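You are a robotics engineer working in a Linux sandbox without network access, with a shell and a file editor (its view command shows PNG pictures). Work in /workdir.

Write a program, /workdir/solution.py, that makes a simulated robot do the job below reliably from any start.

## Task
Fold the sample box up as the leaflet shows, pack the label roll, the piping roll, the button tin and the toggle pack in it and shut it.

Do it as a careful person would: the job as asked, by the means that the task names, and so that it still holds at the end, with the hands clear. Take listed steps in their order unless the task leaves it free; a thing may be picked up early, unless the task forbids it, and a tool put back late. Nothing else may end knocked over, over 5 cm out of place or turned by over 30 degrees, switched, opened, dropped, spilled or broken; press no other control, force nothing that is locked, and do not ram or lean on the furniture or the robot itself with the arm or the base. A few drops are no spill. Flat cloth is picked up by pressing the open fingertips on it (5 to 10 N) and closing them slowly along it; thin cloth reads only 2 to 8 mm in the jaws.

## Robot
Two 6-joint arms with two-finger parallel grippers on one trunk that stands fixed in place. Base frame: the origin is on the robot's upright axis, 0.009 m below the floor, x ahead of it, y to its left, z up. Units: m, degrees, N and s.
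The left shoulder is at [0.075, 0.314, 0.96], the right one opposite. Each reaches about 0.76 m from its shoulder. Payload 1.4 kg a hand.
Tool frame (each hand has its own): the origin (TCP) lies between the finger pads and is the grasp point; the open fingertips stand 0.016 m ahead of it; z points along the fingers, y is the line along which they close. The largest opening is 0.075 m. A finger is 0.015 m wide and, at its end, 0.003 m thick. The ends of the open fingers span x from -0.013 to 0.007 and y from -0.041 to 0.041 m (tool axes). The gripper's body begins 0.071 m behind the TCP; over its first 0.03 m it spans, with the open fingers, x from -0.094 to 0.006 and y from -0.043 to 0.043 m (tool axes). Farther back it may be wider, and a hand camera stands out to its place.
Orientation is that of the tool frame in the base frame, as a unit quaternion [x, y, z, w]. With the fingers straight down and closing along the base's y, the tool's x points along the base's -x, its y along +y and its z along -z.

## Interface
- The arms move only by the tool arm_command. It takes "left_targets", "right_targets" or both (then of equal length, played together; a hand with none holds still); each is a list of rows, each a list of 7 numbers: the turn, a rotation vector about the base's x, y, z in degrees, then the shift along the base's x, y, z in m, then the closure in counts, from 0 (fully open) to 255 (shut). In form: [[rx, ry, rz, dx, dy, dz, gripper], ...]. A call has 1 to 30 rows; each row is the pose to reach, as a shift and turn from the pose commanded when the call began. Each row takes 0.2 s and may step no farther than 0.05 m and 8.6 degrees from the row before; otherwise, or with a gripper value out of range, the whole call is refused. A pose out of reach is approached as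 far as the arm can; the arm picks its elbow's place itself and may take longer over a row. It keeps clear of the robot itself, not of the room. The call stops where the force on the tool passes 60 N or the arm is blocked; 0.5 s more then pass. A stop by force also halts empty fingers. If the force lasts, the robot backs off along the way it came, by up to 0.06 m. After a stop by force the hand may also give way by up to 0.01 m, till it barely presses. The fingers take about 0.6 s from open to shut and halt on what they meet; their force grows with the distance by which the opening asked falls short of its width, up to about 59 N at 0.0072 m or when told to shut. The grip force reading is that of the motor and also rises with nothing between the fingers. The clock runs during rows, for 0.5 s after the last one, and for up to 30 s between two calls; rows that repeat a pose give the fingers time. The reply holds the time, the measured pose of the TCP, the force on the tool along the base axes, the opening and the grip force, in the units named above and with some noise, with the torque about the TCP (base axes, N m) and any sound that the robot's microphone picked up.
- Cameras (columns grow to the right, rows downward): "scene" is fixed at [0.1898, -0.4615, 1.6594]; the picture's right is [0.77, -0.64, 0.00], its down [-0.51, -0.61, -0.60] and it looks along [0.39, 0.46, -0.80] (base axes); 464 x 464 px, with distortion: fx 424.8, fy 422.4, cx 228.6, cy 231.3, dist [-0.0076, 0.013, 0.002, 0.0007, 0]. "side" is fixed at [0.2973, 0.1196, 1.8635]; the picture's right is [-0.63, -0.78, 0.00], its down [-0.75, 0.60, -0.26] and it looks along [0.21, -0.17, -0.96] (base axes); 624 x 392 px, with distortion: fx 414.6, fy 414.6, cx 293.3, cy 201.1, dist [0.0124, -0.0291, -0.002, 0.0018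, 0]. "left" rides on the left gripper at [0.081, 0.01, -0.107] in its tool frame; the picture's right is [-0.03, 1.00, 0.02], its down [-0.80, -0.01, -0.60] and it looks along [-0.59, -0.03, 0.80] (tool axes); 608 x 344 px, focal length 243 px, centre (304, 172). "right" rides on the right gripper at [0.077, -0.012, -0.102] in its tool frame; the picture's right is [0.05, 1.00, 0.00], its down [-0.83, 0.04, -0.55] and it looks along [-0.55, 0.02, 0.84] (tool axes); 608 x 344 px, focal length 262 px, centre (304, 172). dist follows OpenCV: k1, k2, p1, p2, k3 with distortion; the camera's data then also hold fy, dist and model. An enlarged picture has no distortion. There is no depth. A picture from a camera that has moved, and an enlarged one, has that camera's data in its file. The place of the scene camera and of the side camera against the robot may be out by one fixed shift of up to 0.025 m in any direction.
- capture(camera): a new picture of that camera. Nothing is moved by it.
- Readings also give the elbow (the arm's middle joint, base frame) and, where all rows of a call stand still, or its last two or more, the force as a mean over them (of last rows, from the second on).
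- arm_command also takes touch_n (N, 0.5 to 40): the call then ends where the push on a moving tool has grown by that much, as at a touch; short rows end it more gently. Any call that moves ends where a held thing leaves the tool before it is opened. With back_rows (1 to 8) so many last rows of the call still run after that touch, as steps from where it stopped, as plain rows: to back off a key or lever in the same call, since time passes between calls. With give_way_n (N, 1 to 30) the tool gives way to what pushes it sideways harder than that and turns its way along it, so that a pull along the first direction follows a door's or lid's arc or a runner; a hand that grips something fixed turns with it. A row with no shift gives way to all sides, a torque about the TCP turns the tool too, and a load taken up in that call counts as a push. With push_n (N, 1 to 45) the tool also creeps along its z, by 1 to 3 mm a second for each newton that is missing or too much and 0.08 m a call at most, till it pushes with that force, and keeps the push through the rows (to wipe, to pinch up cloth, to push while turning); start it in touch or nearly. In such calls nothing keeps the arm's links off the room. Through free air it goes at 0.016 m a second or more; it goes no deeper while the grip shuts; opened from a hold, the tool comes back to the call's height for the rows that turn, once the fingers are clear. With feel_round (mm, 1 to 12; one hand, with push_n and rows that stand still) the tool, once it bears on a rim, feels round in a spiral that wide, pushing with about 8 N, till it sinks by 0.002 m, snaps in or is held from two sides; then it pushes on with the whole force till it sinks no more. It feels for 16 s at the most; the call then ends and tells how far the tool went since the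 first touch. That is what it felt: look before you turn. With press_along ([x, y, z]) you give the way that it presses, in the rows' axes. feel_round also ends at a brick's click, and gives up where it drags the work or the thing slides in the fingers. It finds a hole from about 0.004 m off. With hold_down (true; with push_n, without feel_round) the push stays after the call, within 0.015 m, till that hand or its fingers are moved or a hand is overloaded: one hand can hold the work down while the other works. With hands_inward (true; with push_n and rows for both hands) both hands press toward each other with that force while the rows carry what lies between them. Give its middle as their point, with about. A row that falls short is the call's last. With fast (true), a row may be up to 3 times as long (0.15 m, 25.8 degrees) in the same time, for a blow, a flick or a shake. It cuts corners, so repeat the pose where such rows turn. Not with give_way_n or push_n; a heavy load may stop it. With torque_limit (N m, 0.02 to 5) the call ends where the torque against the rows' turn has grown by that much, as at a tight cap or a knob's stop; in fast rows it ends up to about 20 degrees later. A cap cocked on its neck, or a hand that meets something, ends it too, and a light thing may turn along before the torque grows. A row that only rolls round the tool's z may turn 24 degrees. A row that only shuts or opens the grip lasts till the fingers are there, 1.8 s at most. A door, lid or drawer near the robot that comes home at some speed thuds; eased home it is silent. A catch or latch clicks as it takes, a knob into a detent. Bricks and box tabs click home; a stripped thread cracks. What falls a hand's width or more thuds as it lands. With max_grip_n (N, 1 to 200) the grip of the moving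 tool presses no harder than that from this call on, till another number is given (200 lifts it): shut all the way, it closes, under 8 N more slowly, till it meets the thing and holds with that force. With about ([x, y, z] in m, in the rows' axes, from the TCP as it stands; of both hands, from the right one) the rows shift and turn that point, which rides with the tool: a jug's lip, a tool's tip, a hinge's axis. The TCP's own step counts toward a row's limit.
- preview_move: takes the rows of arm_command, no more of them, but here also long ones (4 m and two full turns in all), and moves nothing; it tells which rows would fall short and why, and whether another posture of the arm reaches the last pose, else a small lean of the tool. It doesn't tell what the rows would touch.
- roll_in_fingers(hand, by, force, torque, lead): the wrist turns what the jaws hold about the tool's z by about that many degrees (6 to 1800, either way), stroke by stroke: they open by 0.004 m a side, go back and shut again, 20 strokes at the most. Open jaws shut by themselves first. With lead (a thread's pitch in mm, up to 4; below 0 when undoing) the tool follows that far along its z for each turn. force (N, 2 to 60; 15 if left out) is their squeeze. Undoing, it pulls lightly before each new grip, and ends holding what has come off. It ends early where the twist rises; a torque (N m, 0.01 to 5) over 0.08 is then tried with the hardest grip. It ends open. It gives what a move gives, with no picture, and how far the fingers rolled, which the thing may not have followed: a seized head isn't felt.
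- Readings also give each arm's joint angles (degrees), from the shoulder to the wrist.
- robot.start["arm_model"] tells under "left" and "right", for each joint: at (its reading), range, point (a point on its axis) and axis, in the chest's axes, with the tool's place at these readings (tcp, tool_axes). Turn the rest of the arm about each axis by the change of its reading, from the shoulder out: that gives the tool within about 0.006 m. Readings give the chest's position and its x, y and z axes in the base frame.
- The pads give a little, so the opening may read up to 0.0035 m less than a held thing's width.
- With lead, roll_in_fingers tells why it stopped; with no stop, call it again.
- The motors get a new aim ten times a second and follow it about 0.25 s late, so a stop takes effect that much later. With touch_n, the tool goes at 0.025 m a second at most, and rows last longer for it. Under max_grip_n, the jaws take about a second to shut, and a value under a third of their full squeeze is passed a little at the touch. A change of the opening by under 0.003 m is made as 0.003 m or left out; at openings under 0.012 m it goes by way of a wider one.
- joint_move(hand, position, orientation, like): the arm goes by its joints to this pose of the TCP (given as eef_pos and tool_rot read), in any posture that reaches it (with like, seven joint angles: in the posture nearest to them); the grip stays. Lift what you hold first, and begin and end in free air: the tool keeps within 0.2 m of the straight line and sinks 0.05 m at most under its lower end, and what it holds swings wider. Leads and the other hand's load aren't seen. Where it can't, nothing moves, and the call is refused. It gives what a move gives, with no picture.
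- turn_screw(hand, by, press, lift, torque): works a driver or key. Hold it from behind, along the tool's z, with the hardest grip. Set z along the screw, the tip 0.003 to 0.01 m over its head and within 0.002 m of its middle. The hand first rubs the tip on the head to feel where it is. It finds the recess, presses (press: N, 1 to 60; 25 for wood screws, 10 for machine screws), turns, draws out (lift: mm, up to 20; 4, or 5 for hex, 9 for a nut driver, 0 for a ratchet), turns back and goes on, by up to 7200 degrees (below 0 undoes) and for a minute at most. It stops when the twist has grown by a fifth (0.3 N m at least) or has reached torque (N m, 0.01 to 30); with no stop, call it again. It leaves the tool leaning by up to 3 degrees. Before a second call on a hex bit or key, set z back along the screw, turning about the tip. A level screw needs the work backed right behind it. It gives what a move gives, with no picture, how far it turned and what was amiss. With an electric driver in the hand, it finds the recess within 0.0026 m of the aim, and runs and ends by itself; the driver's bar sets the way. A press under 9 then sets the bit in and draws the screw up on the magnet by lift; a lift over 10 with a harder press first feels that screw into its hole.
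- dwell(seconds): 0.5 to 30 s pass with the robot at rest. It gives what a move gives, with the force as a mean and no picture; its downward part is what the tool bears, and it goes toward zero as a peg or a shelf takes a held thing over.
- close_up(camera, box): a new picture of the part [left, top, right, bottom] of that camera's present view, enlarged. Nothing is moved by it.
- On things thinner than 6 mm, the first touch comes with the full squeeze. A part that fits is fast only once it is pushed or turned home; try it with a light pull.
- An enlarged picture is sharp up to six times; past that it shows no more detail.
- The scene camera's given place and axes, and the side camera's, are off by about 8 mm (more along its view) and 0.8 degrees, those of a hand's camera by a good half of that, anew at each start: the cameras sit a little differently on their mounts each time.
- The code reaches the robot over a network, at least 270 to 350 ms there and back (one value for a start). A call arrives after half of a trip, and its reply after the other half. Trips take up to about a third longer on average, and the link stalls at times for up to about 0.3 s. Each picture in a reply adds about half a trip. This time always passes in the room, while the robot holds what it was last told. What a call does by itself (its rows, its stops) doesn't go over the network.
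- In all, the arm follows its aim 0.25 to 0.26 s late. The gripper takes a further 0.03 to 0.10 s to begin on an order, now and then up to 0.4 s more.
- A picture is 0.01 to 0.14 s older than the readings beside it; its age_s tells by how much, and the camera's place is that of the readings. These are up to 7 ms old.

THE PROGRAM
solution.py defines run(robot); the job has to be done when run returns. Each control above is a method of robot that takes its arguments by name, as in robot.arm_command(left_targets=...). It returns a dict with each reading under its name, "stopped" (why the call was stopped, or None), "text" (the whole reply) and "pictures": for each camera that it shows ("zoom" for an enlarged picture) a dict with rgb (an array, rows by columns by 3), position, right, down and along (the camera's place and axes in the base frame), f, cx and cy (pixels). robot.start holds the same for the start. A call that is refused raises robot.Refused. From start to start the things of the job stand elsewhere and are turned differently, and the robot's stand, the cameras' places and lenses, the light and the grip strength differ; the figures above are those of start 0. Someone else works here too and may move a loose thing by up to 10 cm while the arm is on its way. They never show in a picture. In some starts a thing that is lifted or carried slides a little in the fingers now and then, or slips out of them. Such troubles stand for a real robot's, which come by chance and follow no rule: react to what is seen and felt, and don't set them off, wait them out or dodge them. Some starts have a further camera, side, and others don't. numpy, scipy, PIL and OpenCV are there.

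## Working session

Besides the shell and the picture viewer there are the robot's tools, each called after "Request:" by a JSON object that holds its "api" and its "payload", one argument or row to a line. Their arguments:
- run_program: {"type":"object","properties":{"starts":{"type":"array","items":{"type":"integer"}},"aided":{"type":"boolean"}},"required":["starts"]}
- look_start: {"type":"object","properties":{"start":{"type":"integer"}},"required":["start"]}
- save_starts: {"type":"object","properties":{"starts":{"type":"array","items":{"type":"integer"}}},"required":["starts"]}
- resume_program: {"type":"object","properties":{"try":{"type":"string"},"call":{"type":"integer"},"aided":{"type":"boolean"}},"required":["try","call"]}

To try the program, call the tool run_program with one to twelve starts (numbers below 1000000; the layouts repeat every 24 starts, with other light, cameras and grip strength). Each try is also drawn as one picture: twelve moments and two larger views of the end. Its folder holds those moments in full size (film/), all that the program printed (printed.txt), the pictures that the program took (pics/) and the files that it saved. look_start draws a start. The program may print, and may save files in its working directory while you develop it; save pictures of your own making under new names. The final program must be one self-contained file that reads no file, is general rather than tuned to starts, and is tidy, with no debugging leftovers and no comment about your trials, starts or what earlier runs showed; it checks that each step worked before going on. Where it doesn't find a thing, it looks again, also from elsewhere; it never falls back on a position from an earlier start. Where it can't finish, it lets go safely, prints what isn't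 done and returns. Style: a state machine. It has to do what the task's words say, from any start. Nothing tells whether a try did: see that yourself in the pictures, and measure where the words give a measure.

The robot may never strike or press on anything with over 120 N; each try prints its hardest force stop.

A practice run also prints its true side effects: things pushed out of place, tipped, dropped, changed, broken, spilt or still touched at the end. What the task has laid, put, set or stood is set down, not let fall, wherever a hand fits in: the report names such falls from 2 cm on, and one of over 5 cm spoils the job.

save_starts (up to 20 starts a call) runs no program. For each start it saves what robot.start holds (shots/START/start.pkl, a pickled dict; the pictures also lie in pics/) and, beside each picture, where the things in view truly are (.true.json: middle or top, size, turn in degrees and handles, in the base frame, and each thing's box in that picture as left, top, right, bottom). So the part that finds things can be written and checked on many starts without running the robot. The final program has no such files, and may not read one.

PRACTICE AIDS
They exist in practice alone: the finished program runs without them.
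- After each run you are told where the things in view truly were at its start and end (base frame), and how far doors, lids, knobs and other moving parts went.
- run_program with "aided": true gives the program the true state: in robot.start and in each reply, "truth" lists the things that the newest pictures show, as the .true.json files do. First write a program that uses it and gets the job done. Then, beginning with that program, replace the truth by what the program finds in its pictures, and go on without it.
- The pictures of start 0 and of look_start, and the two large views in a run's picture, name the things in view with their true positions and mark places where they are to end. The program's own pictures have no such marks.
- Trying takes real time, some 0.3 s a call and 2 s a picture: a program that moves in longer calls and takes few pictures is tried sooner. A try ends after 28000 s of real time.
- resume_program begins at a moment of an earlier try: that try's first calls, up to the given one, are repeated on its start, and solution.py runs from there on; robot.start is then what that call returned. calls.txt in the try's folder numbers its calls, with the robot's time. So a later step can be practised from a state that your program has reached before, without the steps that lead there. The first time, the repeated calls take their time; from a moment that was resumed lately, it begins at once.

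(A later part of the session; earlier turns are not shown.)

```bash
cd /workdir; ./rg 093 0 330 335;  M=90 ./rg 093 0 389 470
```

```text
330 crease:20 r[29 201 7] g44/0 F[-6 0 -36] | rw=34 box[402 -140 750 -76 0]
332 crease:23 r[101 190 63] g75/0 | rw=15 box[404 -149 750 -78 0]
333 MISS r q0.00 m[0 0 0] e[6 -19 1 1] rw+8
333 SEE r search q1.00 m[30 -9 0] e[6 9 1 1]
335 SEE r q0.98 m[-2 -1 0] e[6 8 1 2] iw+3

389 SEE l q0.94 m[1 4 0] e[5 6 0 1] f-3
389 BRING True [385. -61. -8.] r[13] l[38,15,27,46] all 14 crowd 0
392 SEE r q0.79 m[0 -1 0] e[5 7 1 1] iw+3
393 hold:3 r[-1 6 4] g0/42 F[0 0 -3] | box[384 -62 750 -9 0]
394 hold:4 r[-3 4 1] g0/43 F[0 0 -22]
396 SEE l q0.83 m[0 -1 1] e[1 2 0 1] iw+3
398 take:4 l[-4 259 7] g2/59 | f=70
399 lift_lid:6 | bw=55 f=54 l=11
401 lift_lid:8 | f=64 l=3
402 lift_lid:9 | l=1
403 lift_lid:10 | bw=24
405 MISS r q0.46 m[0 0 0] e[1 1 0 2] iw+3
405 SEE r search q0.99 m[-5 -6 0] e[6 6 0 2] iw+5
406 SEE l q0.93 m[1 0 0] e[5 6 0 2] iw+5
406 BRING True [390. -55. -8.] r[15] l[40,16,25,46] all 16 crowd 0
409 SEE r q0.80 m[1 0 0] e[4 6 0 2] iw+5
410 hold:3 r[-2 5 4] g0/42 F[0 0 -3] | box[388 -56 750 -9 0]
411 hold:4 r[-3 2 2] g0/42 F[0 0 -22]
413 SEE l q0.89 m[0 -1 1] e[2 2 0 1] iw+5
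415 push_lid:9 l[1 197 46] g0/45 F[0 1 1]
416 push_lid:9 l[0 183 58] g0/45 F[0 0 1]
417 push_lid:9 l[1 168 69] g0/45 F[0 0 1] | l=3
418 push_lid:9 l[0 154 74] g0/45 F[0 0 1]
419 push_lid:9 l[0 143 76] g0/45 F[0 0 1]
420 push_lid:9 l[1 130 77] g0/46 F[1 -1 1] | bw=54
421 push_lid:9 l[1 130 76] g0/46 F[1 -1 1]
422 push_lid:9 l[0 113 81] g0/45 F[1 -1 1] | bw=65 l=5
423 push_lid:9 l[1 99 82] g0/45 F[1 -1 0] | bw=75
424 push_lid:9 l[1 84 81] g0/45 F[0 -1 0] | bw=85
425 push_lid:9 l[2 75 74] g0/45 F[0 -1 0] | bw=90 l=8 rbe=90
426 push_lid:9 l[2 68 72] g0/46 F[0 -1 1] | lbe=91 l=23
428 raise_back:15 l[-3 126 51] g0/45 | bw=46 lbe=90 l=10
431 SEE r q0.92 m[0 -1 0] e[4 3 0 1] iw+5
432 SEE l q0.98 m[0 0 -1] e[4 4 -1 1] iw+5
435 SEE r q0.99 m[0 -1 0] e[4 5 0 2] iw+5
438 carry:30 r[87 -38 29] g2/25 F[0 0 -1] | box[397 -3 750 -51 0]
439 release:1 r[87 -41 27] g40/0 F[0 0 -1]
441 SEE r q0.98 m[-1 -4 0] e[3 8 0 2] iw+5
441 BRING False [401. 5. -50.] l[21,13,16,16,21,23,23,21,38,24,27,27] r[37,19,22,23,37,18,22,22,28,28,29,29] all 14 crowd 0
441 BRING True [401. 5. -50.] l[21,13,16,16,21,23,23,21,38,24,27,27] r[37,19,22,23,37,18,22,22,28,28,29,29] all 14 crowd 0
444 SEE l q1.00 m[0 -1 0] e[3 8 0 2] iw+5
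445 find:4 l[-267 239 49] g75/0 | bw=40 box[398 -1 750 -53 0]
446 SIGHT button tin 0.75 [415.7 359. ] [-5.3 9. ]
450 put:13 l[33 34 5] g46/7 F[0 0 -2]
451 put:15 l[34 33 7] g57/0 F[0 0 -2]
453 SIGHT button tin 0.74 [440.4 -3.6] [0.4 7.4]
455 SEE l q0.99 m[0 -6 0] e[4 9 0 2] iw+5 bw+5
456 find:4 l[-227 321 48] g75/0 | bw=36 l=8 box[406 12 750 -60 0]
457 SIGHT toggle pack 0.71 [514.5 379.2] [-4.5 9.2]
460 put:11 l[-148 21 57] g0/3 | box[356 -103 750 -42 0]
```

```bash
cd /workdir && wc -l src/* && cat src/e_bench.py
```

```text
  199 src/a_base.py
  361 src/b_box.py
  176 src/c_things.py
  188 src/d_motion.py
  333 src/e_bench.py
  461 src/f_job.py
  109 src/z_dev.py
    0 src/z_exp.py
 1827 total
# ----------------------------------------------------------------------------------- handling things

# Where the box is best worked on: x, y, yaw.
LID_AWAY, LID_ASLANT, LID_LEFT = vec(410, 30, -90), vec(400, 0, -50), vec(390, -50, 0)
WORK_CENTRE, WORK_WIDTH = vec(430, 30), 660
EASY, AJAR = 5, 40
EMPTY = 8  # the jaws hold no thing where they close further
ALIKE = 0.53  # the least likeness that tells a thing from the others


class Bench:
    """Looks at the table, and moves the box and the things to where the hands can work on them."""

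    def __init__(self, robot):
        self.belief = Belief()
        self.arms = Arms(robot, self.belief)
        self.desk, self.calibrated = None, set()
        self.things, self.taken_at, self.packed = {}, {}, []

    def view(self, hand):
        view = self.arms.view(hand)
        if hand not in self.calibrated and self.arms.gap(hand) > 70:
            if self.belief.see_fingertips(view, self.arms.gap(hand)):
                self.calibrated.add(hand)
        return view

    def view_from(self, hand, x, y, height, heading, tilt, lean=0):
        """A view from a place that is given for the left hand, and mirrored for the right one."""
        side = SIDE[hand]
        self.arms.travel(hand, way(vec(x, side * y, self.belief.table + height),
< truncated lines 121-139 >
...t to be seen")
        self.desk = Desk(belief, views)
        self.things = {thing: self.spot(thing, views) for thing in THINGS}

    def spot(self, thing, views):
        """Where on the whole table the views show the thing."""
        places = grid((430, 0), (330, 660), 3)
        allowed = np.minimum(self.desk.support(places), self.desk.clearance(places)) > 10
        seen = sight(self.belief, views, thing, places, allowed)
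        if seen.likeness < ALIKE:
            raise Trouble(f"the {thing} is not to be seen")
        return seen

    def look(self, hand):
        """Finds the box from where the hand is."""
        view = self.view(hand)
        if self.belief.see_box(view):
            return
        self.belief.loosen(40, 12)
        if not self.belief.see_box(view, search=True):
            raise Trouble("the box is not where it was")

    def find_box(self):
        """Looks for the box from high up, with either hand."""
        self.belief.loosen(15, 6)
        found = False
        for hand in SIDE:
            view = self.view_from(hand, 270, 160, 215, -25, -8)
            found = self.belief.see_box(view) or self.belief.see_box(view, search=True) or found
            self.arms.park(hand)
            if not found:
                self.belief.loosen(50, 20)
        if not found:
            raise Trouble("the box is not to be seen")

    def let_go(self):
        """Puts back a thing that is held, and draws both hands off the work, as far as they are able to."""
        arms, mishaps = self.arms, (Trouble, self.arms.robot.Refused)
        for hand in SIDE:
            with suppress(*mishaps):
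                arms.go({hand: [arms.here(hand)]})
        for hand in sorted(SIDE, key=lambda hand: -arms.read(hand)[2, 3]):
            with suppress(*mishaps):
                if hand in self.taken_at and arms.gap(hand) > EMPTY:
                    arms.travel(hand, raised(self.taken_at[hand], 30), 65)
                    arms.go({hand: [self.taken_at[hand]]}, step=10)
                self.taken_at.pop(hand, None)
                here = arms.here(hand)
                if self.tip_height(hand) < 150:
                    arms.jaws(hand, min(WIDE, arms.gap(hand) + 30 * (arms.gap(hand) > 1)))
                    with suppress(Trouble):
                        arms.go({hand: [shifted(here, -65 * here.tool[:3, 2])]}, step=15)
                arms.park(hand, 215 if self.belief.angle("back wall") > 10 else 90)

    def on_box(self, paths):
        return {hand: [framed(self.belief.box, target) for target in path] for hand, path in paths.items()}

    def work(self, paths, **options):
        """Goes through way points that are given in the box frame."""
        self.arms.go(self.on_box(paths), **options)

    def tip_height(self, hand):
        return apply(inv(self.belief.box) @ self.arms.here(hand).tool, TIP)[2]

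    def visit(self, hand, target):
        """Takes the hand to a way point in the box frame and looks from there."""
        for _ in range(3):
            self.arms.travel(hand, framed(self.belief.box, target))
            self.look(hand)
            if norm(change_between(self.arms.here(hand).tool, self.belief.box @ target.tool)) < 25:
                return
        raise Trouble(f"the {hand} hand does not get to the box")

    def visit_alone(self, hand, target):
        self.arms.park(OTHER[hand])
        self.visit(hand, target)

    def hold(self, hand, target):
        """Pins the box down with the fingertips."""
        self.visit_alone(hand, raised(target, 70))
        self.work({hand: [raised(target, 15), target._replace(push=-3 * Z)]}, step=12)
        self.arms.go({hand: [self.arms.here(hand, target.push)]})

    def take(self, hand, grip, force=25):
        """Takes a raised panel by its faces."""
        self.visit(hand, raised(grip, 78 - apply(grip.tool, TIP)[2])._replace(gap=AJAR))
        self.work({hand: [grip._replace(gap=AJAR)]}, step=12)
        if not 1 < self.arms.jaws(hand, 0, force) < 7:
            raise Trouble("the card is not between the fingers")

    def release(self, hand, grip):
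        self.arms.jaws(hand, max(AJAR, self.arms.aim[hand].gap))
        self.visit(hand, raised(grip, 92 - apply(grip.tool, TIP)[2]))

    def ease(self, hand, target, frames=np.eye(4)):
        """The hand's room at a way point: degrees to a joint's stop, or as much for 3 mm to an obstacle.

        A hand that presses down needs the table under both fingers, and is commanded nearer to the robot's body.
        One that presses hard is steady only while its wrist is hardly twisted.
        """
        tools, press = frames @ target.tool, max(0, -target.push[2])
        corners = HAND_CORNERS @ np.swapaxes(tools[..., :3, :3], -1, -2) + tools[..., None, :3, 3]
        places = corners[..., :2]
        free = np.min([self.desk.clearance(places), norm(places - SHOULDER[hand][:2], axis=-1) - 85,
                       outside_box(corners[..., ::2] - press * vec(1.5, 2.5), BODY) - BODY_MARGIN], (0, -1))
        if press:
            free = np.minimum(free, self.desk.support(places[..., :2, :]).min(-1))
        if press > 25:
            free = np.minimum(free, 75 - 1.5 * abs(joints_for(hand, tools)[..., 5]))
        return np.minimum(slack(hand, tools), free / 3)

    def ease_of(self, needs, boxes=None):
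        """The least room on the way points, given in the box frame, of the left hand, the right hand and both at once."""
        boxes = self.belief.box if boxes is None else boxes
        rooms = [self.ease(hand, target, boxes) for hand in SIDE for target in needs.get(hand, ())]
        rooms += [space_between(*(boxes @ pair[hand].tool for hand in SIDE)) / 3 - 9 for pair in needs.get("both", ())]
        return np.min(rooms, 0)

    def apart(self, places, but=None):
        """How far places lie from the things on the table, but for one."""
        return np.min([np.full(places.shape[:-1], 100), *(norm(places - seen.place, axis=-1) - THING_RADIUS
                                                          for thing, seen in self.things.items() if thing != but)], 0)

    def crowding(self, states):
        """By how much the box, at each x, y and yaw, comes too near to other things or to the table's edge."""
        outline = edge_points(panel_poses(np.eye(4), self.belief.mean[4:]), slice(None, None, 10))[:, :2]
        places = states[..., None, :2] + turned(outline, states[..., 2:])
        free = np.min([self.desk.clearance(places), places[..., 0] - 90, self.apart(places)], (0, -1))
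        return np.maximum(0, 25 - free) + np.maximum(0, 50 - self.desk.support(states[..., :2]))

    def boxes_at(self, states):
        return flat_pose(states[..., 0], states[..., 1], self.belief.mean[2], states[..., 2])

    def bring(self, needs, usual):
        """Moves the box, unless the hands can reach these way points where it is. Tells whether they can."""
        def comfort(states):
            return np.minimum(self.ease_of(needs, self.boxes_at(states)), 14) - self.crowding(states) / 2

        goal = optimise(lambda states: comfort(states) - norm((states - usual) / [60, 60, 20], axis=-1),
                        usual, vec(110, 150, 40 if self.raised_sides() else 0), 150)
        now = self.belief.mean[Belief.PLANAR]
        if comfort(now) > min(EASY, comfort(goal) - 3) and abs(wrap(now[2] - goal[2])) < 35:
            return True
        self.carry(self.route(now, goal))
        return False

    def route(self, start, goal):
        """The states through which the box gets to the goal, swerving round what is in its way."""
        parts = np.linspace(0, 1, 17)[:, None]

        def routes(swerves, end):
            return start + parts * (end - start) + swerves[..., None, :] * np.sqrt(4 * parts * (1 - parts))

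        def merit(states):
            astray = np.maximum(0, norm(states[..., :2] - WORK_CENTRE, axis=-1) - 100).sum(-1)
            return -self.crowding(states).sum(-1) - (norm(np.diff(states, axis=-2), axis=-1).sum(-1) + astray) / 10

        turn = wrap(goal[2] - start[2])
        ends = [vec(*goal[:2], start[2] + by) for by in (turn - 360, turn, turn + 360) if abs(by) < 220]
        return max((routes(optimise(lambda swerves: merit(routes(swerves, end)), ZERO, vec(100, 150, 20), 30), end)
                    for end in ends), key=merit)

    def raised_sides(self):
        return [flank for flank in FLANK if self.belief.angle(flank + " side") > 55]

    def carry(self, route):
        """Slides the box as far along the route as one grip allows: by a raised side, else by pressing on it."""
        arms, belief, boxes, sides = self.arms, self.belief, self.boxes_at(route), self.raised_sides()
        if not sides:
            grips = product(SIDE, [vec(0, y, HALF_CARD) for y in (40, 90)], range(-90, 270, 45), (-12, 0, 12, 25))
        elif belief.angle("back wall") < 10:
            grips = product(SIDE, [vec(88 * FLANK[side], 0, 22) for side in sides], (-90, 90), (-12, 0, 12, 25))
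        else:
            grips = product(["right"], [vec(87 * FLANK[side], -40, 28) for side in sides], [90], (0, 12, 25))
        options = []
        for hand, place, heading, tilt in grips:
            grip = way(place, attitude(heading, tilt))
            room = np.minimum.accumulate(self.ease(hand, grip, boxes))
            count = np.count_nonzero(room > EASY)
            options.append((count, room[count - 1] - abs(tilt) / 3, hand, grip))
        count, _, hand, grip = max(options, key=lambda option: option[:2])
        if count < 2:
            raise Trouble("the box cannot be moved")

        arms.park(OTHER[hand])
        if sides:
            push = -Z
            self.take(hand, grip)
        else:
            push = 4 * unit(boxes[-1, :3, 3] - boxes[0, :3, 3]) - 8 * Z
            self.hold(hand, grip._replace(gap=WIDE, push=-8 * Z))
        belief.mean[Belief.PLANAR] = route[count - 1]
        belief.loosen(8, 4)
        for side in sides:
            belief.expect(side + " side", belief.angle(side + " side"), 2)
        arms.go({hand: [framed(box, grip)._replace(push=push) for box in boxes[1:count]]}, step=15)
        self.release(hand, grip)

    def grasp_for(self, hand, thing, liked_tilt=4):
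        """The way point at which the hand best takes the thing, its tilt and its merit."""
        _, place, yaw = self.things[thing]
        straight, options = bearing(*place - SHOULDER[hand][:2]), []
        headings = yaw + vec(0, 180) if thing == "toggle pack" else straight + np.arange(-90, 91, 30)
        for heading, tilt in product(headings, range(-24, 41, 8)):
            grasp = way(vec(*place, self.belief.table + 5), attitude(heading, tilt), WIDE)
            fingers = apply(grasp.tool, vec([-10, -42, 10], [-10, 42, 10]))[:, :2]
            room = min(self.ease(hand, grasp), 14, self.apart(fingers, thing).min())
            options.append((grasp, tilt, room - abs(tilt - liked_tilt) / 3 - abs(wrap(heading - straight)) / 40))
        return max(options, key=lambda option: option[2])

    def find(self, hand, thing):
        """Takes the hand right above the thing, wherever that has got to."""
        for _ in range(4):
            known = self.things[thing].place
            self.arms.travel(hand, raised(self.grasp_for(hand, thing)[0], 50), 55)
            seen = sight(self.belief, [self.view(hand)], thing, grid(known, (150, 150), 3))
            if seen.likeness > 0.35 and norm(seen.place - known) < 20:
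                self.things[thing] = seen
                return
            self.things[thing] = seen if seen.likeness > ALIKE else self.spot(thing, [
                self.view_from(hand, 300, 370, 185, heading, -12) for heading in (-35, 35)])
        raise Trouble(f"the {hand} hand does not get to the {thing}")

    def pick(self, hand, thing, liked_tilt=4):
        """Takes the thing between the fingers and gives the hand's tilt."""
        self.arms.park(OTHER[hand])
        self.find(hand, thing)
        grasp, tilt, _ = self.grasp_for(hand, thing, liked_tilt)
        self.arms.go({hand: [raised(grasp, 28), grasp]}, step=10)
        self.taken_at[hand] = grasp._replace(gap=None)
        if self.arms.jaws(hand, 0, 5) < EMPTY:
            raise Trouble(f"the {thing} is not between the fingers")
        return tilt

    def put(self, hand, thing, path):
        """Carries the thing low over the table to the path, sets it down at its end and looks where it lies."""
        arms = self.arms
        arms.stopped_at = {hand: arms.read(hand)}

        def check_grip():
            if arms.gap(hand) < EMPTY:
                place = apply(self.belief.true_pose(hand, arms.stopped_at[hand]), TIP)[:2]
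                self.things[thing] = self.things[thing]._replace(place=place)
                raise Trouble(f"the {thing} slipped out of the fingers")

        arms.travel(hand, path[0], 35)
        check_grip()
        arms.go({hand: [*path[1:], path[-1]._replace(push=-2 * Z)]}, step=10)
        check_grip()
        arms.jaws(hand, 62 if "roll" in thing else arms.gap(hand) + 11)
        del self.taken_at[hand]
        place = apply(path[-1].tool, TIP)[:2]
        self.things[thing] = Sighting(1, place, bearing(*path[-1].tool[:2, 0]))
        arms.go({hand: [arms.here(hand), raised(arms.here(hand), 55)]}, step=15)
        seen = sight(self.belief, [self.view(hand)], thing, grid(place, (150, 150), 3))
        if seen.likeness > ALIKE:
            self.things[thing] = seen

    def parking_merit(self, hand, thing, places, tilts):
        """How well places suit the thing: out of the box's way, on the table, apart from the rest and in reach."""
        headings = bearing(*(places - SHOULDER[hand][:2]).T)
        frames = flat_pose(*places.T, self.belief.table + 5, headings)
        room = np.min([self.ease(hand, way(ZERO, attitude(0, tilt)), frames) for tilt in tilts], 0)
        apart = self.apart(places, thing)
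        return np.minimum(0, [2 * (room - 12), self.desk.support(places) - 50, (apart - 65) / 2, 520 - places[..., 0],
                              (SIDE[hand] * (places[..., 1] - WORK_CENTRE[1]) - WORK_WIDTH / 2) / 3]).sum(0)

    def put_aside(self, hand, thing):
        """Moves the thing out of the box's way, if it has to be. Tells whether it had to."""
        start, tilt = self.things[thing].place, self.grasp_for(hand, thing)[1]

        def best_place():
            return optimise(lambda places: self.parking_merit(hand, thing, places, (4, tilt))
                            - norm(places - start, axis=-1) / 50, vec(380, 400 * SIDE[hand]), vec(170, 150), 100)

        now, then = self.parking_merit(hand, thing, vec(start, best_place()), (np.clip(tilt, -8, 16),))
        if now > then - 12:
            return False
        tilt = self.pick(hand, thing)
        place = best_place()
        target = way(vec(*place, self.belief.table + 5), attitude(bearing(*place - SHOULDER[hand][:2]), tilt))
        self.put(hand, thing, [raised(target, 30), target])
        return True
```

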